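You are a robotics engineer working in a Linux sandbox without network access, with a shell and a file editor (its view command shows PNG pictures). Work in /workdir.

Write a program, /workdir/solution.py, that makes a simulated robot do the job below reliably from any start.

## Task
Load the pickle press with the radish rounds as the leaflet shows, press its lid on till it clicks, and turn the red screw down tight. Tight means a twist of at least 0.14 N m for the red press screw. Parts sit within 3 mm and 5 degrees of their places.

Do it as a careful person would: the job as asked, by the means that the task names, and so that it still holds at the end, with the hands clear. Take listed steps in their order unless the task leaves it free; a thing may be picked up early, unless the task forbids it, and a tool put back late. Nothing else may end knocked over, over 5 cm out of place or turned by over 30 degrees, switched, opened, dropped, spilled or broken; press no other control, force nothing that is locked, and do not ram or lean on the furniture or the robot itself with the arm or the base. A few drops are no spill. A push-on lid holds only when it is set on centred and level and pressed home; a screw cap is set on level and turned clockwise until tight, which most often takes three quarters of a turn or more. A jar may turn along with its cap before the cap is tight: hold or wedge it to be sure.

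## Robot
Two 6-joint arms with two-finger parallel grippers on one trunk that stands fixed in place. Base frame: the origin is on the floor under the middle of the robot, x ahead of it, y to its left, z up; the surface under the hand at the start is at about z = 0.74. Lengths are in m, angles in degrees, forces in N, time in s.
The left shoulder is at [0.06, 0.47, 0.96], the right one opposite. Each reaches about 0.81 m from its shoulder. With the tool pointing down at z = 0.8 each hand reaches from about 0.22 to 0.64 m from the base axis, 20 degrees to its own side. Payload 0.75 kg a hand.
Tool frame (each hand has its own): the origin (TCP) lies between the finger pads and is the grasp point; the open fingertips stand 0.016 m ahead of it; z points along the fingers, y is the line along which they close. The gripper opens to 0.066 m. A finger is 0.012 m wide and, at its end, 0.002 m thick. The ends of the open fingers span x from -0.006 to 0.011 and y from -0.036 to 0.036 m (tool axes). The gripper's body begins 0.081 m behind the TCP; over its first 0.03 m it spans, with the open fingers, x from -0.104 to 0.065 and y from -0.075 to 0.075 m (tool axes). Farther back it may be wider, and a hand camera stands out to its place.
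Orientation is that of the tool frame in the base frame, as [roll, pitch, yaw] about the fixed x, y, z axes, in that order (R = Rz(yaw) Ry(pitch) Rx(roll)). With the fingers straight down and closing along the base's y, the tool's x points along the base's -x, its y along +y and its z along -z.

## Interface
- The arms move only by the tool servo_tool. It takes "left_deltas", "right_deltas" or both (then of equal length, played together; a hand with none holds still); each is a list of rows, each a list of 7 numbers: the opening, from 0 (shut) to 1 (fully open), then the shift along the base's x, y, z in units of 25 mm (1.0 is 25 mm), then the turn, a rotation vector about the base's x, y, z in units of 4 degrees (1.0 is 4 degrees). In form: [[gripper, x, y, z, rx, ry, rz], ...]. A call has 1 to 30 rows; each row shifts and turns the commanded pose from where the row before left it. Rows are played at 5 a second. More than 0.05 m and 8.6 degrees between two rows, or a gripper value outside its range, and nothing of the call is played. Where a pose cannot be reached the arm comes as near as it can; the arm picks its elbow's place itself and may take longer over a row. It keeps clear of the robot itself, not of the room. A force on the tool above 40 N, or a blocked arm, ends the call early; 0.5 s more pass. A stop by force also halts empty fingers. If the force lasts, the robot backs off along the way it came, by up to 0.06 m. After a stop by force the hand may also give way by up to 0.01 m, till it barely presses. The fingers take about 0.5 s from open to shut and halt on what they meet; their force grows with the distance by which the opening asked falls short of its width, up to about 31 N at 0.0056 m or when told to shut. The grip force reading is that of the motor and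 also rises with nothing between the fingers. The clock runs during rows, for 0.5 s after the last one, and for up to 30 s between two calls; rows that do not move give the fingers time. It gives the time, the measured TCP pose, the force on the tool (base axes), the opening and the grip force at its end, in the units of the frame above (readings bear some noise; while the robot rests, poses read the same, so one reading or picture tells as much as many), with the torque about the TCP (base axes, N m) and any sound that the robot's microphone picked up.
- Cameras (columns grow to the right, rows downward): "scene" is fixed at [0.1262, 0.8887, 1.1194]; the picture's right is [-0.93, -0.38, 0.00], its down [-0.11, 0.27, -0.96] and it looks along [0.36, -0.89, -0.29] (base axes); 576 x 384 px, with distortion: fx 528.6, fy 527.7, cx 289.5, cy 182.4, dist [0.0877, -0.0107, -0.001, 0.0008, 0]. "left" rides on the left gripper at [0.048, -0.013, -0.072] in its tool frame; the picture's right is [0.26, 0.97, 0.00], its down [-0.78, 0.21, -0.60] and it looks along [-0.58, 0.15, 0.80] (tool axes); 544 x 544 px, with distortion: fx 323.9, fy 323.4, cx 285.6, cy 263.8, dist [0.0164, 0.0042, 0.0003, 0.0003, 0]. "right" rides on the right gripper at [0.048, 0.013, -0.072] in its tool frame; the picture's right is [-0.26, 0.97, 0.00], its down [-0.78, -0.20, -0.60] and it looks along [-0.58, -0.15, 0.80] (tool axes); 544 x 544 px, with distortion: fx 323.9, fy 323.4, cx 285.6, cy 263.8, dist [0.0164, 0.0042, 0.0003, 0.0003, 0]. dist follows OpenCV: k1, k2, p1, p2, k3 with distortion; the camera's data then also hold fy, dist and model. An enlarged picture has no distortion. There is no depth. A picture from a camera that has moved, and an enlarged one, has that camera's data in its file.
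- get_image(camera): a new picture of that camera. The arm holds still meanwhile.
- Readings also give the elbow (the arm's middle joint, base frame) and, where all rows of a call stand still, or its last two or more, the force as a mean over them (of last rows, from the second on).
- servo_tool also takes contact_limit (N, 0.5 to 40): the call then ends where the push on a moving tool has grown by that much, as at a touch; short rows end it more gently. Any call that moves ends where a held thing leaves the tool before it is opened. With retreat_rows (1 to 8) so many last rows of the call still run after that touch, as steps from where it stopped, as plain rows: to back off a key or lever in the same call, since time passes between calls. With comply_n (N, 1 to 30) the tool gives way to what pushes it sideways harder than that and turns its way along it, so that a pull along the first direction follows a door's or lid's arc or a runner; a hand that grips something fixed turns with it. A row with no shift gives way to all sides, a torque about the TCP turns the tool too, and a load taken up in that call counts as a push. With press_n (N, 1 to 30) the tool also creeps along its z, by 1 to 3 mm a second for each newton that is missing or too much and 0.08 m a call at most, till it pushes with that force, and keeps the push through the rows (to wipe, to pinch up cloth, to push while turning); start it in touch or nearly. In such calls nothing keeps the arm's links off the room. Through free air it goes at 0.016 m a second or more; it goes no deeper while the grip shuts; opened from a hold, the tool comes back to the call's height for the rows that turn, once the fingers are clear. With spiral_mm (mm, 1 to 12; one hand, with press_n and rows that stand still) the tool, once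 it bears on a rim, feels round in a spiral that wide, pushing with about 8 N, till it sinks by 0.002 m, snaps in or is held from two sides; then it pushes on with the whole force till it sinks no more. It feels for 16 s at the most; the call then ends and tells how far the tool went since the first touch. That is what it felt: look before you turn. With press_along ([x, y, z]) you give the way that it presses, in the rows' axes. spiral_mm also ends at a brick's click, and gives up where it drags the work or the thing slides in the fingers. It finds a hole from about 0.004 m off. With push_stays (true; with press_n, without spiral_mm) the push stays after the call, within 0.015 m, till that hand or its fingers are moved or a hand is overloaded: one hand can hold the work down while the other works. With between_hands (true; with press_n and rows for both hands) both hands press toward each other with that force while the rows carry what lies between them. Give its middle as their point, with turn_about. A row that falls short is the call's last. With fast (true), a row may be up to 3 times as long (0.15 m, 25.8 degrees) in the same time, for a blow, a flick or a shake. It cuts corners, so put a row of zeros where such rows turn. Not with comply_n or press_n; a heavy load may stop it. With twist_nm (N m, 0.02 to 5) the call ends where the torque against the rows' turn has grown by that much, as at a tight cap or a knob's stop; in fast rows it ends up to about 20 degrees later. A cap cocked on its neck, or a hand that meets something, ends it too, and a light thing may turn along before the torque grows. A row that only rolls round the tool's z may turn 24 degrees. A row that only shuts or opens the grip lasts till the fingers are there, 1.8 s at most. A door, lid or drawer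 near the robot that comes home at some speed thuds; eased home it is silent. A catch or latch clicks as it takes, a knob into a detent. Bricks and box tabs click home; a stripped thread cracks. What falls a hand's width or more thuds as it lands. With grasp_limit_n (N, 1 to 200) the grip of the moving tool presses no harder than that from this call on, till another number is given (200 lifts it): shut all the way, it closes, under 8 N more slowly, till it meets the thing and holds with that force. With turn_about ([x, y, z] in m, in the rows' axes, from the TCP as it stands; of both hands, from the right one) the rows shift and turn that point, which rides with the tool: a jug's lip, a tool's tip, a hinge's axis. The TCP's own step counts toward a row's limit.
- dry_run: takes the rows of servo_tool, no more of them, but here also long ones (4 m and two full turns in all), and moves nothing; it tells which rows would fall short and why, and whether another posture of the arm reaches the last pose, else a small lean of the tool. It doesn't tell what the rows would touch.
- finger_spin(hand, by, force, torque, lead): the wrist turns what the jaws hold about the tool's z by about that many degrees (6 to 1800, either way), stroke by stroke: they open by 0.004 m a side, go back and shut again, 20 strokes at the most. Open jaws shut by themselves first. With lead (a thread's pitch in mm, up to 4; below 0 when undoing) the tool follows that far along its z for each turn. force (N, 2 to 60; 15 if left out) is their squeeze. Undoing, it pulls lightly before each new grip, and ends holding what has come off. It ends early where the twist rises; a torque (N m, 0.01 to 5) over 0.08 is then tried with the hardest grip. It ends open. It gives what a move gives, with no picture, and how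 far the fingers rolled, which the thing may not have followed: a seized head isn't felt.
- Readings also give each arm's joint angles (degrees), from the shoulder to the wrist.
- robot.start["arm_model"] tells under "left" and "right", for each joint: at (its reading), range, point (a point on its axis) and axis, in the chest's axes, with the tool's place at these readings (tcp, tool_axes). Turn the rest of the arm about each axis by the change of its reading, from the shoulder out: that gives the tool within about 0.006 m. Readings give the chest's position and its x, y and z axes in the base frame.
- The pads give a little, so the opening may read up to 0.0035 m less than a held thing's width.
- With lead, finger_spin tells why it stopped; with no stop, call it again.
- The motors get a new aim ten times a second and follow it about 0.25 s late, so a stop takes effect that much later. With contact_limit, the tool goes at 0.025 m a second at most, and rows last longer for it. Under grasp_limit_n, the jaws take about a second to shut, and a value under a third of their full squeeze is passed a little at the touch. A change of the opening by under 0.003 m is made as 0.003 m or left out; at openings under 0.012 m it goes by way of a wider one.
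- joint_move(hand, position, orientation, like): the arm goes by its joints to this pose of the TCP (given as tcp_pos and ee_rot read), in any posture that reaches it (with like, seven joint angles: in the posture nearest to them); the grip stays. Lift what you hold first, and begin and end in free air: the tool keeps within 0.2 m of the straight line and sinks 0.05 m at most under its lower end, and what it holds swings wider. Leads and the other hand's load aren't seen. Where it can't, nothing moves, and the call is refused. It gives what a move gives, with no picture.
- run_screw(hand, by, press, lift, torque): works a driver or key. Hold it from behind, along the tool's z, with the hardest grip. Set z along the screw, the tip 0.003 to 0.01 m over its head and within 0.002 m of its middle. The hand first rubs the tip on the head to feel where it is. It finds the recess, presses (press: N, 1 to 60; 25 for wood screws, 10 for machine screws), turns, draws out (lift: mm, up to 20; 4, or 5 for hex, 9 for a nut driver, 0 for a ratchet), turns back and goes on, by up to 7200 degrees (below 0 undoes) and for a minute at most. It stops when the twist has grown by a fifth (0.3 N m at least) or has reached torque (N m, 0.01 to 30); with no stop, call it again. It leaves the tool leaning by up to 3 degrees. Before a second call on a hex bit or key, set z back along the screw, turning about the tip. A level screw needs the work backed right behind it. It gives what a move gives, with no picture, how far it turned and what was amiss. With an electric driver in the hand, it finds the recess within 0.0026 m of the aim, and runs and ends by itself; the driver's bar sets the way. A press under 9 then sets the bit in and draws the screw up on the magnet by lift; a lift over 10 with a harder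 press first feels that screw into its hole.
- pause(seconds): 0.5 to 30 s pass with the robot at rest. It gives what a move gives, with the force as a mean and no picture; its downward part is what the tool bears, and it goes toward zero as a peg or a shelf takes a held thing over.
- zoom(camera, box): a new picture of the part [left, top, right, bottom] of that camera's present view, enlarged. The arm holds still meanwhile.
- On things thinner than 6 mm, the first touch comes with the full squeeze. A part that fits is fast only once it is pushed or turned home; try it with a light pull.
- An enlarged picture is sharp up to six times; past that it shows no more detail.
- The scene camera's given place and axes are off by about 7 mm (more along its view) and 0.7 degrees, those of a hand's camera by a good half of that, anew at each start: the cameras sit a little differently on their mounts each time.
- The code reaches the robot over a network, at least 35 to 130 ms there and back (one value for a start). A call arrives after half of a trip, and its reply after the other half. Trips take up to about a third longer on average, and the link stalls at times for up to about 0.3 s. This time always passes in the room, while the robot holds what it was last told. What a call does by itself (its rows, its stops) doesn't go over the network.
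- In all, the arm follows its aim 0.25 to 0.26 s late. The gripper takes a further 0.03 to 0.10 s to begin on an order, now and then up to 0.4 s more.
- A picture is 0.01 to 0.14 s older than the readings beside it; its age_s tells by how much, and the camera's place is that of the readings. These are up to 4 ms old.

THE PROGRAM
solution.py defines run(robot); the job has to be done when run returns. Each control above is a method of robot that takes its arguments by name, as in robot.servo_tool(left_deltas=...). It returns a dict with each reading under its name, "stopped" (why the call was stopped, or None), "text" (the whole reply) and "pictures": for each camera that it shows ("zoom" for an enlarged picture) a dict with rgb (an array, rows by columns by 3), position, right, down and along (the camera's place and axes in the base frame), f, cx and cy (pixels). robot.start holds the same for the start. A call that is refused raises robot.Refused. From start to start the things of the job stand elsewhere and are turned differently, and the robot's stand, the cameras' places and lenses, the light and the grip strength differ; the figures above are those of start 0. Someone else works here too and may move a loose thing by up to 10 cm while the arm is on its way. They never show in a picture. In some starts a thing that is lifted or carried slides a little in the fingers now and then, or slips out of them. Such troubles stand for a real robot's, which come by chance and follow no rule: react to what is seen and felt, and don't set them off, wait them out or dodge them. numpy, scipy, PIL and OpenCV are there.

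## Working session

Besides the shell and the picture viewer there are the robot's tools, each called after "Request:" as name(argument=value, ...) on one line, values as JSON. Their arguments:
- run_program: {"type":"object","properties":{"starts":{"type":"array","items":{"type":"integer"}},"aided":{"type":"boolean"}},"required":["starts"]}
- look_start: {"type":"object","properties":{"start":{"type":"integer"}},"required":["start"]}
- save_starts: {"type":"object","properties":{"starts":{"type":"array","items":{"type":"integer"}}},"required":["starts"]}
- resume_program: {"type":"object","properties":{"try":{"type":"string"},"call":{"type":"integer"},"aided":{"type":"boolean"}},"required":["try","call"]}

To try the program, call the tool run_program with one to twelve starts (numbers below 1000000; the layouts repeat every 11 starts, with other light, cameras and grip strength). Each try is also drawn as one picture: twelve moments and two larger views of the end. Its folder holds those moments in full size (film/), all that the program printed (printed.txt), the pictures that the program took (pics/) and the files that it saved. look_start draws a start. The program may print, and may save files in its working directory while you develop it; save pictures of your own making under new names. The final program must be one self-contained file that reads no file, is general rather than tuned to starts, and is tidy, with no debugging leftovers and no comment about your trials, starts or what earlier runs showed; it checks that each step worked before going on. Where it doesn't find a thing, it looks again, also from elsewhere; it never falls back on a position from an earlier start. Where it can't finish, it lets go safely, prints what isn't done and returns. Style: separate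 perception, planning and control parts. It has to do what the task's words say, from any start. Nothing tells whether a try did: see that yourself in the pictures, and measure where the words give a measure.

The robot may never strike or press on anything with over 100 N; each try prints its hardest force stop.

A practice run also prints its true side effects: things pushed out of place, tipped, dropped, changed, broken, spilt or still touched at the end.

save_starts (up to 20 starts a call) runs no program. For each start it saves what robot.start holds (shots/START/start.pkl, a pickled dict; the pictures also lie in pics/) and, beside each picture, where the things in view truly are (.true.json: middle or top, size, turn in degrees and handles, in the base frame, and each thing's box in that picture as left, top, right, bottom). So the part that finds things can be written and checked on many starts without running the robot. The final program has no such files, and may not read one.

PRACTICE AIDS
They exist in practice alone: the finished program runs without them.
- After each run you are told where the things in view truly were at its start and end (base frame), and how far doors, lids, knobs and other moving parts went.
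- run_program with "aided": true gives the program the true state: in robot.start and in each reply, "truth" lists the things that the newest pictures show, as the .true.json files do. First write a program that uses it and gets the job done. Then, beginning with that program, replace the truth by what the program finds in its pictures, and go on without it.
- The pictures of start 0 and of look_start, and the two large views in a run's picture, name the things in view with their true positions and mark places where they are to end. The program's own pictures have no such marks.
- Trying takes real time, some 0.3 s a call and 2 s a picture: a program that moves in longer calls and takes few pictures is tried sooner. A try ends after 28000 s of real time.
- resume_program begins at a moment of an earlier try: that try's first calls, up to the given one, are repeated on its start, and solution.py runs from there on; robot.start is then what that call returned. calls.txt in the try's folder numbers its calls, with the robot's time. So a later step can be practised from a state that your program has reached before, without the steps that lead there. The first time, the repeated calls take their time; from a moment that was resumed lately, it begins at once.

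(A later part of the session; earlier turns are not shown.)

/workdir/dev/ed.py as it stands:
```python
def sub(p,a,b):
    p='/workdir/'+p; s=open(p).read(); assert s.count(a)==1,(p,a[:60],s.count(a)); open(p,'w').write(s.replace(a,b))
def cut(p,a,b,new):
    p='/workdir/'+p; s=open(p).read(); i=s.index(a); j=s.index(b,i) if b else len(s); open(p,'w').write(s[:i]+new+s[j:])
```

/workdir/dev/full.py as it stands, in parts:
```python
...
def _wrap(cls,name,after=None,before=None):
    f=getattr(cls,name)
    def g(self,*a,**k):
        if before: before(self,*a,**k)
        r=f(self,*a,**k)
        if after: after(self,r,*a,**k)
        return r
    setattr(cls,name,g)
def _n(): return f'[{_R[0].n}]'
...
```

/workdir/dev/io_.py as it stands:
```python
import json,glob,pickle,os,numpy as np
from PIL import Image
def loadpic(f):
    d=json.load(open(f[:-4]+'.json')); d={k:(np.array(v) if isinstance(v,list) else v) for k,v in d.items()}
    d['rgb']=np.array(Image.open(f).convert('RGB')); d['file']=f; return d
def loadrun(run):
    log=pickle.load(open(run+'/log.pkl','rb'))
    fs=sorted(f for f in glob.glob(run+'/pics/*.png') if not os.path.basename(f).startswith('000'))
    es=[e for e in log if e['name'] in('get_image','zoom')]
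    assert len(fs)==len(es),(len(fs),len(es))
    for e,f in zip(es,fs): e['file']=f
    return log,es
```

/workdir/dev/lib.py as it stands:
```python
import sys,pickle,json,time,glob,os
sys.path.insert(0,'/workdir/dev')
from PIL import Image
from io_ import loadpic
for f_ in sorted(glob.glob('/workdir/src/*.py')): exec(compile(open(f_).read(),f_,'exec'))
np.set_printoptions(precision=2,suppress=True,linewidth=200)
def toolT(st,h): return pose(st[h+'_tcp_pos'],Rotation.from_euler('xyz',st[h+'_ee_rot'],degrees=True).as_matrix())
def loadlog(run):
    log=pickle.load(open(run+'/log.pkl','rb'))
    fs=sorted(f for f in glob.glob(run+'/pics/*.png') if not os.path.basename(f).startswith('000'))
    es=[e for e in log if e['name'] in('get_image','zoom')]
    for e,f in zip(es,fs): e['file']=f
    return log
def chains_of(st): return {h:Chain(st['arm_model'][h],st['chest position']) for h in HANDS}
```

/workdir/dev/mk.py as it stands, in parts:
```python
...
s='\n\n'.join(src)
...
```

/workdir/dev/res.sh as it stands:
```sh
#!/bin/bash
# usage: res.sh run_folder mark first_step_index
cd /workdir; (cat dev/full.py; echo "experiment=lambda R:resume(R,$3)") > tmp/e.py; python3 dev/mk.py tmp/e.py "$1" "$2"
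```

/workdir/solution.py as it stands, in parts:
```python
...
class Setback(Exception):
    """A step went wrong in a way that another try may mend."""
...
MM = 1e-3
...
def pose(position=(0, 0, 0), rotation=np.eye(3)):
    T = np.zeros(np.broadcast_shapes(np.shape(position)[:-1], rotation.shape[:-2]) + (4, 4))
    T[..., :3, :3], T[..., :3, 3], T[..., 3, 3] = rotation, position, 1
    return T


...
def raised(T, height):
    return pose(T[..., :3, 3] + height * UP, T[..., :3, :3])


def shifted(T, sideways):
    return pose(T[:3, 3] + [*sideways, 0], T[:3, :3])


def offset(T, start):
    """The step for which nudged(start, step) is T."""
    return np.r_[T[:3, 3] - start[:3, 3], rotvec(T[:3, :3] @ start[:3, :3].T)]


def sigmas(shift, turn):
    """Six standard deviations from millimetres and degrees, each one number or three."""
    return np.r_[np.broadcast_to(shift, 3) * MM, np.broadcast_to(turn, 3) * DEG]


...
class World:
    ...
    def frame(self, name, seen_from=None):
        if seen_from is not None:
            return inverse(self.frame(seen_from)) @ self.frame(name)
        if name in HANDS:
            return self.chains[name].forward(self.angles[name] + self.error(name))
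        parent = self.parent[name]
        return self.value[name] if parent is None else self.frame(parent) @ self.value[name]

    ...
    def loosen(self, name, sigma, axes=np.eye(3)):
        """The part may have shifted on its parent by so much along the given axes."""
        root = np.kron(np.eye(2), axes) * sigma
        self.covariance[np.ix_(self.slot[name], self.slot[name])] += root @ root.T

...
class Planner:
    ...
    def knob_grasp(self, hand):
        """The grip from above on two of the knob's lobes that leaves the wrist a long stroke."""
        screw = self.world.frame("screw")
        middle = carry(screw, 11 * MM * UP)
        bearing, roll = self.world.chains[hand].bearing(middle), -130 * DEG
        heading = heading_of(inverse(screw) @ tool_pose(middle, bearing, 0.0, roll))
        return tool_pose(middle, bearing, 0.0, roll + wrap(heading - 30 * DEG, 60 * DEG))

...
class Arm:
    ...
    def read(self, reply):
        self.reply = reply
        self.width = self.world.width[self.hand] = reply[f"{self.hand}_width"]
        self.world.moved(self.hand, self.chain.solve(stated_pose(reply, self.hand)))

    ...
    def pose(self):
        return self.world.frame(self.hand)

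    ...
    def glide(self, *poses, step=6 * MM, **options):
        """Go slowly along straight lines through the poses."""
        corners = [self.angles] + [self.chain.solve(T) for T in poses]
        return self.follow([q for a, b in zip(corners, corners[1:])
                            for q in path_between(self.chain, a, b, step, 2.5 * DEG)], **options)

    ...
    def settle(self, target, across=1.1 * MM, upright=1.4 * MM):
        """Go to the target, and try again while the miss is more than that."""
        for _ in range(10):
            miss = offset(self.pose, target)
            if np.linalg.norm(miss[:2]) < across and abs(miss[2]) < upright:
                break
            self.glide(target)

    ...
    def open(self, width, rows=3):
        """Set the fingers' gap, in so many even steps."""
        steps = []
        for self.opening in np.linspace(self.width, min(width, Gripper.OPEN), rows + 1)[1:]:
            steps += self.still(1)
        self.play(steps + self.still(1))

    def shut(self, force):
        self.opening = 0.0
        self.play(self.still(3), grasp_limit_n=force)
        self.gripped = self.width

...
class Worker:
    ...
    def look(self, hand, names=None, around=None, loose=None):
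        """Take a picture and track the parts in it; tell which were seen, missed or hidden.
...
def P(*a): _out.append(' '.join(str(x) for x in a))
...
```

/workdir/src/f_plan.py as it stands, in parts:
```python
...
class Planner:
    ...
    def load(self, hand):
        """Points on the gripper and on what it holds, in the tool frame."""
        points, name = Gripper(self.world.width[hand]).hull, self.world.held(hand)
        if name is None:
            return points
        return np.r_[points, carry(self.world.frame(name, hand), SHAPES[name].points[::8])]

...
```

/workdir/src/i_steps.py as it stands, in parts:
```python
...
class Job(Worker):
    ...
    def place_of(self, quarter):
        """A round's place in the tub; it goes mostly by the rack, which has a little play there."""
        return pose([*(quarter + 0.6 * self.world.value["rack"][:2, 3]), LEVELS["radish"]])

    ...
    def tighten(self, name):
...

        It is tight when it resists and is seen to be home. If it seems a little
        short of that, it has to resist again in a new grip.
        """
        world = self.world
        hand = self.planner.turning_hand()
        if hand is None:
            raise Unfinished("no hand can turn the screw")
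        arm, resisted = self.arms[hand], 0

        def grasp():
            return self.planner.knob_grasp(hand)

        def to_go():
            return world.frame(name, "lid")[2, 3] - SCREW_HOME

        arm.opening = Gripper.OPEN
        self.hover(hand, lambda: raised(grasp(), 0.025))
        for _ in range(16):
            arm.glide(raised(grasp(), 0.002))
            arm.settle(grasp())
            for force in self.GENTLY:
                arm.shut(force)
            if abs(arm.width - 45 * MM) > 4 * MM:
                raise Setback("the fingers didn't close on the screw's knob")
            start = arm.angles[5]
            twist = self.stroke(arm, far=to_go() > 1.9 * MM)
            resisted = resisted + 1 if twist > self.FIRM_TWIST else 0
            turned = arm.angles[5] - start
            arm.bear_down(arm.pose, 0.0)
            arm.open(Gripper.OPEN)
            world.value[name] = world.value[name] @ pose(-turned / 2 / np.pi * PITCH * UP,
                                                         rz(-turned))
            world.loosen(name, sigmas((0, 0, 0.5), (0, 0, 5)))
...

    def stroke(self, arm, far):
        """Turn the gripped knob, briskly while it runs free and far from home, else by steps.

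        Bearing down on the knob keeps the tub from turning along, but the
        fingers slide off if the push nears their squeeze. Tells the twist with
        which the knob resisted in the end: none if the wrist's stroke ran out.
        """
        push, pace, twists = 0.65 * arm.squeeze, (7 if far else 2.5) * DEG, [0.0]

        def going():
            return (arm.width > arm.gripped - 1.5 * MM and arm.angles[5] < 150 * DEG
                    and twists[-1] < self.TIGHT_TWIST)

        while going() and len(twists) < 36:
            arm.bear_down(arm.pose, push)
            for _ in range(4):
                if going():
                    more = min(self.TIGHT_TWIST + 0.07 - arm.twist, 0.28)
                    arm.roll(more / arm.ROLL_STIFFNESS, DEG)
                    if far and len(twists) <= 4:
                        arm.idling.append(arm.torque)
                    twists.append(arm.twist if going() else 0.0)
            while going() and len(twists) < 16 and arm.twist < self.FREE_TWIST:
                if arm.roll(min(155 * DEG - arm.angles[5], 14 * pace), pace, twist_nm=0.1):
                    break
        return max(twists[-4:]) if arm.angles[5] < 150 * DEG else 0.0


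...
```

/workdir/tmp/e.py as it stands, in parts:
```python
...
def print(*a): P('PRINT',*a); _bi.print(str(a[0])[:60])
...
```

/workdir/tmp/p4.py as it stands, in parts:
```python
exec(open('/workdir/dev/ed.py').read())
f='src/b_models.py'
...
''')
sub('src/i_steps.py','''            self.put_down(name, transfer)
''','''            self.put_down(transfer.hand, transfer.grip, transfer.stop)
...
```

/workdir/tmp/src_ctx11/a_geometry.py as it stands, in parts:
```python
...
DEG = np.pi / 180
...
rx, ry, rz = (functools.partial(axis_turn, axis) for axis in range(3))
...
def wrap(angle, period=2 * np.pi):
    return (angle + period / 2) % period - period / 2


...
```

```bash
cd /workdir; cat src/e_world.py src/ee_eyes.py
```

```text
# ----------------------------------------------------------------------------
# Perception, part 3: the estimate of where everything is
# ----------------------------------------------------------------------------
class World:
    """A Kalman filter over the parts' poses, the cameras' mounts and the joints' errors.

    Each frame is kept relative to its parent: the room (None), a hand or the
    tub. A hand's frame follows from its joints' readings, their lasting offsets
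    and their play, which is new after each move.
    """
    PLAY = np.array([0.07, 0.08, 0.10, 0.12, 0.12, 0.20]) * DEG

    def __init__(self, chains):
        self.chains = chains
        self.value, self.slot, self.parent, self.angles, self.width = {}, {}, {}, {}, {}
        self.covariance = np.zeros((0, 0))
        for hand in HANDS:
            self.angles[hand] = np.zeros(6)
            self.set((hand, "offset"), np.zeros(6), np.full(6, 2.2 * DEG))
            self.set((hand, "play"), np.zeros(6), self.PLAY)

    def set(self, key, value, sigma, parent=None):
        """Start a frame afresh, unrelated to all else."""
        if key not in self.slot:
            self.slot[key] = len(self.covariance) + np.arange(6)
            self.covariance = np.pad(self.covariance, (0, 6))
        slot = self.slot[key]
        self.covariance[slot], self.covariance[:, slot] = 0, 0
        self.covariance[slot, slot] = np.square(sigma)
        self.value[key], self.parent[key] = value, parent

    def forget(self, name):
        for child in [key for key, parent in self.parent.items() if parent == name]:
            self.forget(child)
        del self.value[name], self.parent[name]

    def parts(self):
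        return [name for name in SHAPES if name in self.value]

    def lidded(self):
        return self.parent.get("lid") == "tub"

    def uncovered(self):
        """The parts that are worth looking at: not the tub and its load once the lid is on."""
        return [name for name in self.parts() if name in ("lid", "screw") or not self.lidded()]

    def upset(self, name):
        return tilt_of(self.frame(name)) > 50 * DEG

    def held(self, hand):
        return next((name for name in self.parts() if self.parent[name] == hand), None)

    def error(self, hand):
        """What must be added to a hand's joint readings."""
        return self.value[hand, "offset"] + self.value[hand, "play"]

    def frame(self, name, seen_from=None):
        if seen_from is not None:
            return inverse(self.frame(seen_from)) @ self.frame(name)
        if name in HANDS:
            return self.chains[name].forward(self.angles[name] + self.error(name))
        parent = self.parent[name]
        return self.value[name] if parent is None else self.frame(parent) @ self.value[name]

    def _keys(self, name):
        if name is None:
            return []
        if name in HANDS:
            return [(name, "offset"), (name, "play")]
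        return [name] + self._keys(self.parent[name])

    def _stepped(self, key, step):
        value = self.value[key]
        return value + step if value.ndim == 1 else nudged(value, step)

    def _slopes(self, name, seen_from):
        """How the relative pose changes with the state."""
        here = self.frame(name, seen_from)
        slopes = np.zeros((6, len(self.covariance)))
        for key in set(self._keys(name)) ^ set(self._keys(seen_from)):
            value = self.value[key]
            for column, step in zip(self.slot[key], 1e-6 * np.eye(6)):
                self.value[key] = self._stepped(key, step)
                slopes[:, column] = offset(self.frame(name, seen_from), here) / 1e-6
                self.value[key] = value
        return slopes

    def spread(self, name, seen_from=None):
        """Covariance of the relative pose."""
        slopes = self._slopes(name, seen_from)
        return slopes @ self.covariance @ slopes.T

    def moved(self, hand, angles):
        """Take new joint readings: the farther a joint went, the less its old play counts."""
        kept = np.exp(-np.maximum(np.abs(angles - self.angles[hand]) - 0.03 * DEG, 0) / (3 * DEG))
        slot = self.slot[hand, "play"]
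        self.covariance[slot] *= kept[:, None]
        self.covariance[:, slot] *= kept
        self.covariance[slot, slot] += (1 - kept ** 2) * self.PLAY ** 2
        self.value[hand, "play"] = kept * self.value[hand, "play"]
        self.angles[hand] = angles

    def loosen(self, name, sigma, axes=np.eye(3)):
        """The part may have shifted on its parent by so much along the given axes."""
        root = np.kron(np.eye(2), axes) * sigma
        self.covariance[np.ix_(self.slot[name], self.slot[name])] += root @ root.T

    def attach(self, name, parent):
        """From now on the part moves with that parent."""
        slot, slopes = self.slot[name], self._slopes(name, parent)
        self.value[name], self.parent[name] = self.frame(name, parent), parent
        self.covariance[slot] = slopes @ self.covariance
        self.covariance[:, slot] = self.covariance @ slopes.T

    def measure(self, name, seen_from, T, information, pull=np.zeros(6)):
        """Take in normal equations for the relative pose, set up at T."""
        start, step = dict(self.value), np.zeros(len(self.covariance))
        for _ in range(2):
            slopes = self._slopes(name, seen_from)
            miss = offset(self.frame(name, seen_from), T) - slopes @ step
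            cross = self.covariance @ slopes.T
            gain = cross @ np.linalg.inv(np.eye(6) + information @ slopes @ cross)
            step = gain @ (pull - information @ miss)
            self.value = dict(start)
            self.value = {key: self._stepped(key, step[self.slot[key]]) for key in start}
        self.covariance -= gain @ information @ cross.T
        self.covariance = (self.covariance + self.covariance.T) / 2
# ----------------------------------------------------------------------------
# Perception, part 4: looking
# ----------------------------------------------------------------------------
class View:
    """One picture of a hand's camera, and what the world learns from it."""
    # The kinds of part of which less outline need show: glare and shade take much of it.
    SHARES = {"screw": 0.55, "radish": 0.55, "plate": 0.5}

    def __init__(self, world, hand, picture):
        self.world, self.hand, self.picture = world, hand, picture
        self.camera, self.angles = camera_of(hand), world.angles[hand]
        picture.cover(self.hands())

    def without_parts(self):
        """The picture with the parts covered, and the camera's pose as it is known by now."""
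        world = self.world
        camera = (world.chains[self.hand].forward(self.angles + world.value[self.hand, "offset"])
                  @ world.value[self.camera])
        for part in world.parts():
            self.picture.cover(carry(inverse(camera) @ world.frame(part), SHAPES[part].triangles))
        return self.picture, camera

    def hands(self):
        """The grippers' triangles in the camera's frame."""
        return np.concatenate([carry(self.world.frame(hand, self.camera),
                                     Gripper(self.world.width[hand]).screens(hand != self.hand))
                               for hand in HANDS])

    def screens(self, name):
        """All that may hide the part."""
        return np.concatenate([self.hands()] + [
            carry(self.world.frame(part, self.camera), SHAPES[part].triangles)
            for part in self.world.parts() if part != name])

    def accept(self, name, fit):
        """Take in a fit, but trust it no further than the model's edges are exact."""
        points = fit.outline.points
        middle = points.mean(0)
        distance, radius = np.linalg.norm(middle), np.linalg.norm(points.std(0)) + MM
        edge = 0.08 * MM + 0.25 * distance / self.picture.focal[0]
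        root = np.zeros((6, 7))
        root[:3, :3] = edge * np.eye(3)
        root[:3, 6] = 0.8 * edge * middle / radius
        root[3:, 3:6] = edge / radius * np.eye(3)
        damping = np.linalg.inv(np.eye(6) + fit.information @ root @ root.T)
        self.world.measure(name, self.camera, fit.T, damping @ fit.information, damping @ fit.pull)

    def fingers(self):
        """Learn from the fingers how the camera sits on the hand."""
        fit = Fit(self.picture, Gripper(self.world.width[self.hand]).fingers(),
                  self.world.frame(self.hand, self.camera),
                  self.world.spread(self.hand, self.camera), np.zeros((0, 3, 3)))
        if fit.share > 0.6:
            self.accept(self.hand, fit)
        return fit.share > 0.6

    def fit(self, name, covariance):
        return Fit(self.picture, SHAPES[name], self.world.frame(name, self.camera),
                   covariance, self.screens(name))

    def track(self, name):
        """True if the part is seen, False if it is missed, None if this view can't tell."""
        fit = self.fit(name, self.world.spread(name, self.camera))
        if fit.expected < 16:
            return None
        if fit.share < self.SHARES.get(kind_of(name), 0.66) or fit.surprise > 30:
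            return False
        self.accept(name, fit)
        return True

    def variants(self, name):
        """How else the part may lie: swung in the fingers; the screw also tipped and rolled."""
        T, parent = self.world.value[name], self.world.parent[name]
        poses = [T]
        if parent in HANDS:
            pivot = pose(Gripper.TIP - 6 * MM * UP)
            poses = pivot @ pose(rotation=ry(np.arange(-90, 91, 15) * DEG)) @ inverse(pivot) @ T
        elif name == "screw" and parent is None:
            tips = [rot(turn * DEG * unit(np.cross(T[2, :3], UP))) for turn in (0, 21, -21)]
            poses = T @ KNOB @ pose(rotation=np.array(tips)) @ inverse(KNOB)
        rolls = (0, 20, -20) if name == "screw" else (0,)
        return [P @ pose(rotation=rz(roll * DEG)) for P in poses for roll in rolls]

    def retrack(self, name, sigma):
        """Track a part; if it is missed, allow that it has shifted by so much, and swung."""
        world, seen = self.world, self.track(name)
        if seen is False:
            before = world.value[name], world.covariance.copy()
            world.loosen(name, sigma)
            seen = name != "screw" and self.track(name)
            if not seen:
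                spread, options = world.spread(name, self.camera), []
                for world.value[name] in self.variants(name):
                    options.append((self.fit(name, spread).score, world.value[name]))
                world.value[name] = max(options, key=lambda option: option[0])[1]
                seen = self.track(name)
            if not seen:
                world.value[name], world.covariance = before
        return seen

    def find(self, name, levels=(0.0,)):
        """Search the picture for a part whose place is not known, and take its best match."""
        ways = [(kind_of(name), level) for level in levels]
        if name in RADISHES and len(levels) > 1:
            ways += [("upset radish", level) for level in levels[:3]]
        matches = [match for match in (self.match(name, *way) for way in ways) if match]
        if matches:
            fit, T, sigma = max(matches, key=lambda match: match[0].score)
            self.world.set(name, T, sigma * [20, 20, 1, 1, 1, 5])
            self.accept(name, fit)
        return bool(matches)

    def match(self, name, kind, level):
        """The first convincing fit of the part at that level; high up, only at the tub."""
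        world = self.world
        for place, yaw, _ in spots(self.picture, world.frame(self.camera), kind, level):
            if self.known(name, carry(inverse(world.frame(self.camera)),
                                      [*place, TABLE + level + 22 * MM])):
                continue
            if level > 30 * MM and "tub" in world.value and np.linalg.norm(
                    world.frame("tub")[:2, 3] - place) > 120 * MM:
                continue
            tries = []
            for T, sigma in resting_poses(kind, place, yaw, level):
                world.set(name, T, sigma)
                ray = unit(world.frame(name, self.camera)[:3, 3])
                information = np.linalg.inv(world.spread(name, self.camera))
                information[:3, :3] += (np.eye(3) - np.outer(ray, ray)) / (8 * MM) ** 2
                tries.append((self.fit(name, np.linalg.inv(information)), T, sigma))
            world.forget(name)
            least = max(fit.score for fit, _, _ in tries) - 3
            for match in sorted(tries, key=lambda match: -match[0].score):
                if match[0].score >= least and self.convinced(name, match[0]):
                    return match
        return None

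    def known(self, name, point):
        """Whether another part of this kind is known to lie in the line of sight of the point."""
        middles = [carry(self.world.frame(part, self.camera), 16 * MM * UP)
                   for part in self.world.parts() if kind_of(part) == kind_of(name)]
        return any(np.linalg.norm(np.cross(middle, unit(point))) < 18 * MM for middle in middles)

    def through_wall(self, points):
        """Whether points in the camera's frame lie on both sides of the tub's wall."""
        points = carry(self.world.frame(self.camera, "tub"), points)
        out = np.abs(points[points[:, 2] < RIM - 8 * MM, :2]).max(1) - INSIDE
        return (out < -4 * MM).any() and (out > 8 * MM).any()

    def convinced(self, name, fit):
        """Whether most of the part is in the open, and has its outline and its colour.

        A radish round that doesn't show its pink top must be green.
        """
        if fit.share < 0.8 or fit.count < 20 or fit.surprise > 22:
            return False
        points = carry(fit.T, SHAPES[name].points)
        if (self.picture.shows(points) & ~behind(points, self.hands())).mean() < 0.7:
            return False
        if self.known(name, points.mean(0)) or (
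                "tub" in self.world.value and self.through_wall(points)):
            return False
        if name in RADISHES and fit.T[:3, 2] @ unit(fit.T[:3, 3]) > -0.2:
            red, green, blue = self.picture.colour_at(self.picture.project(points.mean(0)[None]))[0]
            return green > max(0.98 * red, 1.1 * blue)
        if name not in PURITY:
            return True
        outline, (colour, mix, least) = fit.outline, PURITY[name]
        own = outline.signed & (SHAPES[name].colours[outline.index] == colour)
        rgb = self.picture.colour_at((outline.pixels - 2.5 * outline.normals)[own])
        return own.any() and np.median(rgb @ mix / rgb.sum(1)) > least


class Eyes:
    """Takes the pictures."""

    def __init__(self, robot, world):
        self.robot, self.world, self.mounts = robot, world, {}
        self.latest = collections.deque(maxlen=12)
        for hand in HANDS:
            self.mounts[hand] = (inverse(stated_pose(robot.start, hand))
                                 @ Picture(robot.start["pictures"][hand]).stated)
            world.set(camera_of(hand), self.mounts[hand], sigmas(4.5, 0.35), hand)
        self.lenses = {hand: Picture(robot.start["pictures"][hand]) for hand in HANDS}

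    def view(self, hand, around=None):
        """A new picture, enlarged round a part if one is named."""
        box = None if around is None else self.box(hand, around)
        if box is None:
            picture = Picture(self.robot.get_image(camera=hand)["pictures"][hand])
        else:
            picture = Picture(self.robot.zoom(camera=hand, box=box)["pictures"]["zoom"])
        self.world.moved(hand, self.world.chains[hand].solve(
            picture.stated @ inverse(self.mounts[hand])))
        self.latest.append(View(self.world, hand, picture))
        return self.latest[-1]

    def clutter(self):
        """Points on the other things that stand on the table, from the latest pictures."""
        return relief([view.without_parts() for view in self.latest])

    def box(self, hand, name):
        """The square round a part in the camera's whole picture, if it is worth enlarging."""
        lens = self.lenses[hand]
        pixels = lens.project(carry(self.world.frame(name, camera_of(hand)), SHAPES[name].points))
        half = max(0.55 * np.ptp(pixels, axis=0).max() + 14, 48)
        if half > 0.4 * lens.size.min():
            return None
        middle = np.clip((pixels.min(0) + pixels.max(0)) / 2, half, lens.size - half)
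        return [int(v) for v in np.r_[middle - half, middle + half]]
```

```bash
cd /workdir; export OMP_NUM_THREADS=1; cat dev/phases.py; python3 dev/phases.py runs/052_start221 runs/052_start229 runs/052_start224 runs/052_start225
```

```text
# mean true radish offset (world axes, mm) at each phase boundary, with the tub's travel in the phase
exec(open('/workdir/dev/lib.py').read())
import re
allr=[]
for run in sys.argv[1:]:
    log=pickle.load(open(run+'/log.pkl','rb')); out=open(run+'/out.txt').read()
    ms=[re.findall(r'MARK %s call (\d+)'%k,out) for k in('cover_rounds plate','lay_out screw','press_lid lid','stand_screw screw','tighten screw')]
    if not all(ms): continue
    ms=[int(m[0]) for m in ms]; ms[0]=int(re.findall(r'\[(\d+)\] TAKE plate',out)[-1]); ms+=[ms[-1]+28,len(log)-1]
    S=np.full((len(log),6),np.nan)
    for e in log[ms[0]:]:
        tr=lambda n:[t for t in e.get('truth',[]) if t['name']==n]
        if not tr('pickle press tub') or len(tr('radish round'))<4: continue
        c=np.array(tr('pickle press tub')[0]['centre'])[:2]; r=np.mean([t['centre'][:2] for t in tr('radish round')],0)
        S[e['n']]=np.r_[r-c,c,np.array(tr('drain rack')[0]['centre'][:2])-c if tr('drain rack') else [np.nan]*2]/MM
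    at=lambda n:S[np.flatnonzero(np.isfinite(S[:,0]))[np.argsort(np.abs(np.flatnonzero(np.isfinite(S[:,0]))-n))[:8]]].mean(0)
    V=np.array([at(n) for n in ms]); hand=re.findall(r'TAKE lid \S+ (\w)',out)[-1]; V[:,1::2]*=-1 if hand=='l' else 1
    f=lambda v:'(%4.1f %4.1f)'%tuple(v)
    print(run[-3:],hand,f(V[0,:2]),'rack',f(V[0,4:]),'|',' '.join(f(d[:2])+'%3.0f%3.0f'%tuple(d[2:4]) for d in np.diff(V,axis=0)),'=',f(V[-1,:2])); allr.append(V)
A=np.array(allr); D=np.diff(A,axis=1)
print('start mean',A[:,0,:2].mean(0),'sd',A[:,0,:2].std(0),'rack',np.nanmean(A[:,0,4:],0)); print('phase mean',D[...,:2].mean(0).ravel(),'\nphase sd',D[...,:2].std(0).ravel(),'\ntub',D[...,2:4].mean(0).ravel()); print('end',A[:,-1,:2].mean(0),A[:,-1,:2].std(0),'rack',np.nanmean(A[:,-1,4:],0))
221 l (-0.3  0.7) rack ( 1.0  1.0) | ( 0.0  0.0) -1  0 ( 0.5  0.3) -1 -1 (-0.2  0.2)  0  0 ( 0.7  0.6) -1 -1 (-0.5  0.6)  0 -0 (-0.2  1.2) -5 -6 = ( 0.0  3.5)
229 l ( 0.2  1.3) rack ( 1.0  1.0) | ( 0.2 -0.3)  0  0 ( 0.5  0.5)  0  0 ( 0.0  0.0)  0  0 (-0.3 -0.3)  0  1 (-0.1 -0.4) -3 -1 ( 0.9 -0.1) -8 -0 = ( 1.5  0.8)
224 l ( 0.7 -1.2) rack ( 1.0 -1.0) | (-0.8  1.0)  0  1 ( 0.3 -0.2)  0  0 ( 0.0  0.0)  0  0 (-0.5  0.0)  0 -1 ( 0.5 -0.4)  0 -0 (-0.0 -0.1) 12 -1 = ( 0.2 -1.0)
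225 l ( 0.7  0.3) rack ( 2.0  1.0) | (-0.2  0.0)  0  0 (-0.8 -0.3)  0  0 ( 0.1  0.3) -0  0 ( 0.1  0.3)  0  1 (-0.3 -0.5) -1  2 ( 0.8  1.0) -3  1 = ( 0.5  1.0)
start mean [0.37 0.25] sd [0.41 0.94] rack [1.25 0.5 ]
phase mean [-0.19  0.19  0.13  0.06 -0.01  0.11  0.01  0.14 -0.09 -0.18  0.34  0.49] 
phase sd [0.37 0.48 0.52 0.32 0.1  0.11 0.44 0.3  0.37 0.45 0.48 0.59] 
tub [-0.25  0.25 -0.25 -0.25 -0.03  0.   -0.22  0.   -0.94  0.12 -1.06 -1.62]
end [0.56 1.06] [0.57 1.6 ] rack [0.75 0.75]
```

```bash
cd /workdir; export OMP_NUM_THREADS=1; cp -r src tmp/src_ctx12; cat > tmp/x.py <<'EOF'
exec(open('/workdir/dev/ed.py').read())
sub('src/i_steps.py','''        arm, resisted = self.arms[hand], 0

        def grasp():
            return self.planner.knob_grasp(hand)

''','''        arm, resisted, pushed = self.arms[hand], 0, np.zeros(2)

''')
sub('src/i_steps.py','''lambda: raised(grasp(), 0.025))
        for _ in range(16):
            arm.glide(raised(grasp(), 0.002))
            arm.settle(grasp())
            for force in self.GENTLY:
                arm.shut(force)
            if abs(arm.width - 45 * MM) > 4 * MM:
                raise Setback("the fingers didn't close on the screw's knob")
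''','''lambda: raised(self.planner.knob_grasp(hand), 0.025))
        for _ in range(16):
            pushed += self.seize_knob(hand, -pushed)
''')
sub('src/i_steps.py','''    def stroke(self, arm, far):
''','''    def seize_knob(self, hand, wanted):
        """Shut the fingers on the knob, and tell how far that has pushed the tub.

        The rounds lag behind a tub that is pushed, so the grip is set off to
        the side that undoes earlier pushes.
        """
        world, arm = self.world, self.arms[hand]
        arm.glide(raised(self.planner.knob_grasp(hand), 0.002))
        self.look(hand)
        tool, before = self.planner.knob_grasp(hand), world.frame("tub")
        line = tool[:2, 1]
        arm.settle(shifted(tool, np.clip(wanted @ line, -2 * MM, 2 * MM) * line))
        for force in self.GENTLY:
            arm.shut(force)
        if abs(arm.width - 45 * MM) > 4 * MM:
            raise Setback("the fingers didn't close on the screw's knob")
        world.loosen("tub", sigmas((2, 2, 0), (0, 0, 1)))
        self.look(hand, ["lid"])
        return offset(world.frame("tub"), before)[:2]

    def stroke(self, arm, far):
''')
sub('src/i_steps.py','quarter + 0.6 * self','quarter + 0.5 * self')
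sub('src/i_steps.py','''it goes mostly by the rack, which has a little play there."""''','''it goes half by the rack, which has a little play there."""''')
EOF
python3 tmp/x.py; cat >> dev/full.py <<'EOF'
_wrap(Job,'seize_knob',after=lambda s,r,h,w:P(_n(),'  SEIZE wanted',np.round(w/MM,1),'got',np.round(r/MM,1),'line',np.round(s.arms[h].pose[:2,1],2)))
EOF
bash dev/res.sh runs/052_start221 'tighten screw' 8; wc solution.py
```

```text
resume at call 402
  2386  13242 196345 solution.py
```

Request:
resume_program(try="052_start221", call=402, aided=true)

```text
start 221: the program ran to its end; ended at 1204 s after 220 calls; force stops 0; side effects: none; picture: runs/054_start221/film.png
truly, at the start (base frame, m): pickle press tub middle [0.446, -0.045, 0.773], turned -94.0 degrees; drain rack middle [0.291, -0.037, 0.753], turned -94.0 degrees; pressure plate middle [0.29, 0.115, 0.751], turned -91.0 degrees; radish round middle [0.269, -0.178, 0.757], turned -29.0 degrees; radish round middle [0.377, -0.164, 0.759], turned -92.0 degrees; radish round middle [0.479, -0.181, 0.759], turned 114.0 degrees; radish round middle [0.56, -0.192, 0.755], turned -51.0 degrees; pickle press lid middle [0.45, 0.114, 0.757], turned -79.0 degrees; red press screw middle [0.609, -0.101, 0.761], turned 30.0 degrees; blue guest cup middle [0.423, -0.28, 0.773], turned -90.0 degrees; steel tea infuser middle [0.283, -0.28, 0.762], turned -90.0 degrees; tea ball middle [0.353, -0.28, 0.751], turned -90.0 degrees; radish dish middle [0.412, -0.165, 0.744], turned -92.0 degrees; wooden saucer middle [0.523, -0.28, 0.746], turned -90.0 degrees; screw holder middle [0.565, 0.02, 0.755], turned -90.0 degrees; pink napkin middle [0.367, -0.48, 0.746], its own corners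 [[0.253, -0.389, 0.744], [0.267, -0.633, 0.753], [0.369, -0.406, 0.745], [0.502, -0.374, 0.744]], 66% lying open
truly, at the end (base frame, m): pickle press tub middle [0.44, -0.035, 0.773], turned -98.0 degrees; drain rack middle [0.441, -0.037, 0.756], turned -98.0 degrees; pressure plate middle [0.441, -0.036, 0.783], turned -98.0 degrees; radish round middle [0.464, -0.069, 0.761], turned 126.0 degrees; radish round middle [0.417, -0.007, 0.761], turned -99.0 degrees; radish round middle [0.409, -0.062, 0.761], turned 6.0 degrees; pickle press lid middle [0.44, -0.035, 0.816], turned -8.0 degrees; red press screw middle [0.44, -0.035, 0.823], turned -8.0 degrees; steel tea infuser middle [0.283, -0.28, 0.762], turned -90.0 degrees; pink napkin middle [0.367, -0.48, 0.746], its own corners [[0.253, -0.389, 0.744], [0.267, -0.633, 0.753], [0.369, -0.406, 0.745], [0.502, -0.374, 0.744]], 66% lying open; tea ball middle [0.353, -0.28, 0.751], turned -90.0 degrees; blue guest cup middle [0.423, -0.28, 0.773], turned -90.0 degrees; wooden saucer middle [0.523, -0.28, 0.746], turned -90.0 degrees; radish dish middle [0.412, -0.165, 0.744], turned -92.0 degrees
```

```bash
cd /workdir; export OMP_NUM_THREADS=1; ls runs | tail -3; grep -E "SEIZE|stroke|PRINT" runs/054_start221/out.txt; head -c 300 dev/mk.py; python3 - <<'EOF'
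exec(open('/workdir/dev/lib.py').read())
log=pickle.load(open('runs/054_start221/log.pkl','rb'))
rel=[];C=[]
for e in log:
    tr=lambda n:[t for t in e.get('truth',[]) if t['name']==n]
    if tr('pickle press tub') and len(tr('radish round'))==4:
        c=np.array(tr('pickle press tub')[0]['centre'][:2])/MM; C.append(c); rel.append(np.mean([t['centre'][:2] for t in tr('radish round')],0)/MM-c)
rel=np.array(rel);C=np.array(C); print(len(rel))
for k in range(0,len(rel),20): print(rel[k:k+20].mean(0),C[k:k+20].mean(0))
EOF
```

```text
052_start230
053_start221
054_start221
[413]   SEIZE wanted [-0. -0.] got [-0.2  0.4] line [ 0.44 -0.9 ]
[422]   stroke 0.0 155 0.01999999999999999
[439]   SEIZE wanted [ 0.2 -0.4] got [-0.1 -0.3] line [ 0.22 -0.98]
[447]   stroke 0.0 154 0.01999999999999999
[460]   SEIZE wanted [ 0.4 -0.1] got [-0.3  0.2] line [ 0.25 -0.97]
[468]   stroke 0.0 153 -0.020000000000000004
[481]   SEIZE wanted [ 0.7 -0.2] got [-0.3  0.2] line [ 0.27 -0.96]
[489]   stroke 0.0 151 0.0
[501]   SEIZE wanted [ 0.9 -0.4] got [-0.5 -1.3] line [ 0.29 -0.96]
[509]   stroke 0.0 150 0.010000000000000009
[522]   SEIZE wanted [1.5 0.8] got [-0.6 -0.7] line [ 0.32 -0.95]
[531]   stroke 0.0 155 -0.01999999999999999
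[548]   SEIZE wanted [2.1 1.6] got [0.1 1.7] line [ 0.22 -0.98]
[562]   stroke 0.0 155 0.0
[584]   SEIZE wanted [ 1.9 -0.1] got [-0.6  1.7] line [ 0.23 -0.97]
[612]   stroke 0.32 -93 0.32
# usage: mk.py dev/eN.py [run_folder mark]  -> solution.py
import sys,glob,pickle,base64,zlib
src=[open(f).read().rstrip('\n')+'\n' for f in sorted(glob.glob('/workdir/src/*.py'))]
s='\n\n'.join(src)
if len(sys.argv)>1:
    blob=None
    if len(sys.argv)>3:
        m=pickle.load(open(sys.argv[2]+'/m0
```

```bash
cd /workdir; export OMP_NUM_THREADS=1; cat > dev/series.py <<'EOF'
# usage: series.py run [first call] [chunk]: dithered true radish offsets (tub frame) over time
exec(open('/workdir/dev/lib.py').read())
log=pickle.load(open(sys.argv[1]+'/log.pkl','rb')); a=int(sys.argv[2]) if len(sys.argv)>2 else 0; ch=int(sys.argv[3]) if len(sys.argv)>3 else 12
rows=[];N=[];C=[];y0=None
for e in log:
    if e['n']<a: continue
    tr=lambda n:[t for t in e.get('truth',[]) if t['name']==n]
    if not tr('pickle press tub'): continue
    t=tr('pickle press tub')[0]; c=np.array(t['centre']); y0=t['yaw'] if y0 is None else y0; R=rz((wrap(y0,90)+t['yaw']-y0)*DEG)[:2,:2]; row=np.full((5,2),np.nan)
    for r in tr('radish round'):
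        p=(np.array(r['centre'])-c)[:2]@R/MM
        if abs(p).max()<50: row[int((p>0)@[1,2])]=p-28*np.sign(p)
    for r in tr('drain rack'): row[4]=(np.array(r['centre'])-c)[:2]@R/MM
    rows.append(row); N.append(e['n']); C.append([*c[:2]/MM,t['yaw']])
rows=np.array(rows);C=np.array(C)
import warnings; warnings.simplefilter('ignore')
for k in range(0,len(rows),ch): print(N[k],np.round(np.nanmean(rows[k:k+ch],0),1).tolist(),np.round(C[k:k+ch].mean(0),1))
EOF
python3 dev/series.py runs/054_start221 0 20; echo; python3 dev/series.py runs/052_start221 200 20; grep MARK runs/052_start221/out.txt
```

```text
0 [[1.0, -1.9], [0.1, -1.4], [1.3, -1.9], [nan, nan], [1.1, -1.0]] [441.  -43.7 -94. ]
422 [[1.6, -2.4], [0.5, -1.6], [0.7, -2.3], [nan, nan], [1.1, -1.1]] [441. -43. -95.]
442 [[1.5, -2.4], [0.5, -1.5], [1.5, -2.2], [nan, nan], [1.1, -1.4]] [441.  -42.3 -95. ]
462 [[1.5, -2.3], [0.4, -1.5], [1.5, -2.2], [nan, nan], [1.1, -1.7]] [441.  -41.2 -95. ]
482 [[1.4, -1.8], [0.3, -1.1], [1.6, -1.7], [nan, nan], [1.1, -1.0]] [440.4 -41.8 -95. ]
502 [[1.4, -1.6], [0.1, -0.9], [1.6, -1.5], [nan, nan], [1.1, -0.9]] [439.8 -43.  -95. ]
522 [[1.5, -1.5], [0.5, -1.1], [1.6, -1.4], [nan, nan], [1.1, -0.9]] [439. -43. -95.]
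542 [[1.5, -2.2], [0.7, -1.6], [1.5, -2.3], [nan, nan], [1.1, -1.4]] [439.1 -40.8 -95.6]
562 [[1.9, -1.9], [0.2, -1.3], [1.2, -2.7], [nan, nan], [1.1, -0.9]] [439.  -39.9 -96. ]
582 [[1.2, -2.7], [0.4, -1.9], [1.3, -2.7], [nan, nan], [1.1, -1.1]] [439.  -37.4 -96.2]
602 [[1.3, -2.8], [0.7, -2.0], [1.6, -3.0], [nan, nan], [1.2, -1.5]] [439.5 -35.4 -97.6]
622 [[1.1, -3.1], [0.5, -2.3], [1.3, -3.5], [nan, nan], [1.3, -1.8]] [440. -35. -98.]

200 [[-0.0, -1.0], [-1.2, 0.4], [0.0, -0.9], [nan, nan], [0.0, -0.0]] [444. -46. -94.]
220 [[-0.0, -1.0], [-0.7, 0.6], [0.0, -0.9], [nan, nan], [0.1, -0.7]] [444. -46. -94.]
240 [[-0.0, -1.0], [-0.3, 0.3], [0.2, -0.9], [nan, nan], [1.0, -0.9]] [444. -46. -94.]
260 [[-0.0, -1.0], [-1.0, -0.2], [0.0, -0.9], [0.1, -2.3], [1.1, -0.9]] [444. -46. -94.]
280 [[-0.0, -1.0], [-1.0, -0.2], [0.0, -0.9], [0.2, -1.0], [1.1, -0.9]] [444. -46. -94.]
300 [[-0.0, -1.0], [-1.0, -0.2], [0.0, -0.9], [0.2, -1.0], [0.3, -1.0]] [443.2 -46.  -94. ]
320 [[0.0, -1.5], [-0.9, -0.6], [0.1, -1.3], [0.3, -1.4], [0.1, -1.4]] [442.5 -45.1 -94. ]
340 [[-0.0, -1.2], [-0.9, -1.2], [1.0, -1.1], [1.0, -1.1], [0.9, -1.1]] [442.  -44.8 -94. ]
360 [[-0.0, -1.0], [-0.9, -1.2], [1.1, -1.8], [0.2, -1.0], [0.1, -1.0]] [442. -45. -94.]
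380 [[0.2, -1.3], [-0.6, -1.2], [1.1, -1.8], [0.4, -1.2], [0.3, -1.0]] [441.8 -44.8 -94. ]
400 [[1.0, -2.1], [0.1, -1.5], [1.4, -2.1], [1.3, -2.2], [1.1, -1.2]] [440.8 -43.8 -94. ]
420 [[0.6, -2.5], [-0.3, -1.7], [0.7, -2.4], [0.9, -2.3], [0.2, -1.1]] [441.  -43.5 -95. ]
440 [[0.9, -2.5], [-0.3, -1.8], [1.1, -2.4], [1.1, -1.8], [1.1, -1.1]] [441.  -42.6 -95. ]
460 [[1.1, -2.5], [-0.2, -2.0], [1.5, -2.3], [1.7, -2.3], [1.0, -0.9]] [440.4 -41.6 -95.1]
480 [[1.1, -3.0], [-0.7, -2.3], [1.2, -2.7], [1.5, -2.8], [1.1, -0.9]] [437.  -43.8 -96. ]
500 [[1.1, -2.8], [0.3, -2.4], [1.8, -2.5], [1.5, -2.6], [1.2, -1.7]] [437.  -42.2 -96. ]
520 [[1.2, -3.1], [0.4, -2.4], [1.4, -2.8], [1.2, -2.5], [0.9, -1.2]] [437.  -40.2 -96.6]
540 [[0.7, -3.5], [-0.0, -2.8], [0.9, -3.1], [1.1, -2.5], [0.2, -1.1]] [436.7 -38.8 -97. ]
560 [[0.7, -3.6], [-0.0, -2.8], [1.0, -3.1], [1.2, -3.2], [0.5, -1.5]] [435.2 -38.  -97. ]
580 [[0.8, -3.2], [0.2, -2.8], [1.3, -3.4], [0.9, -3.0], [0.7, -1.5]] [435.6 -37.4 -98.3]
MARK insert rack call 17
MARK lay_round radish 1 call 44
MARK lay_round radish 3 call 83
MARK lay_round radish 2 call 122
MARK lay_round radish 4 call 256
MARK cover_rounds plate call 283
MARK lay_out screw call 312
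MARK insert lid call 312
MARK press_lid lid call 351
MARK stand_screw screw call 360
MARK tighten screw call 402
```

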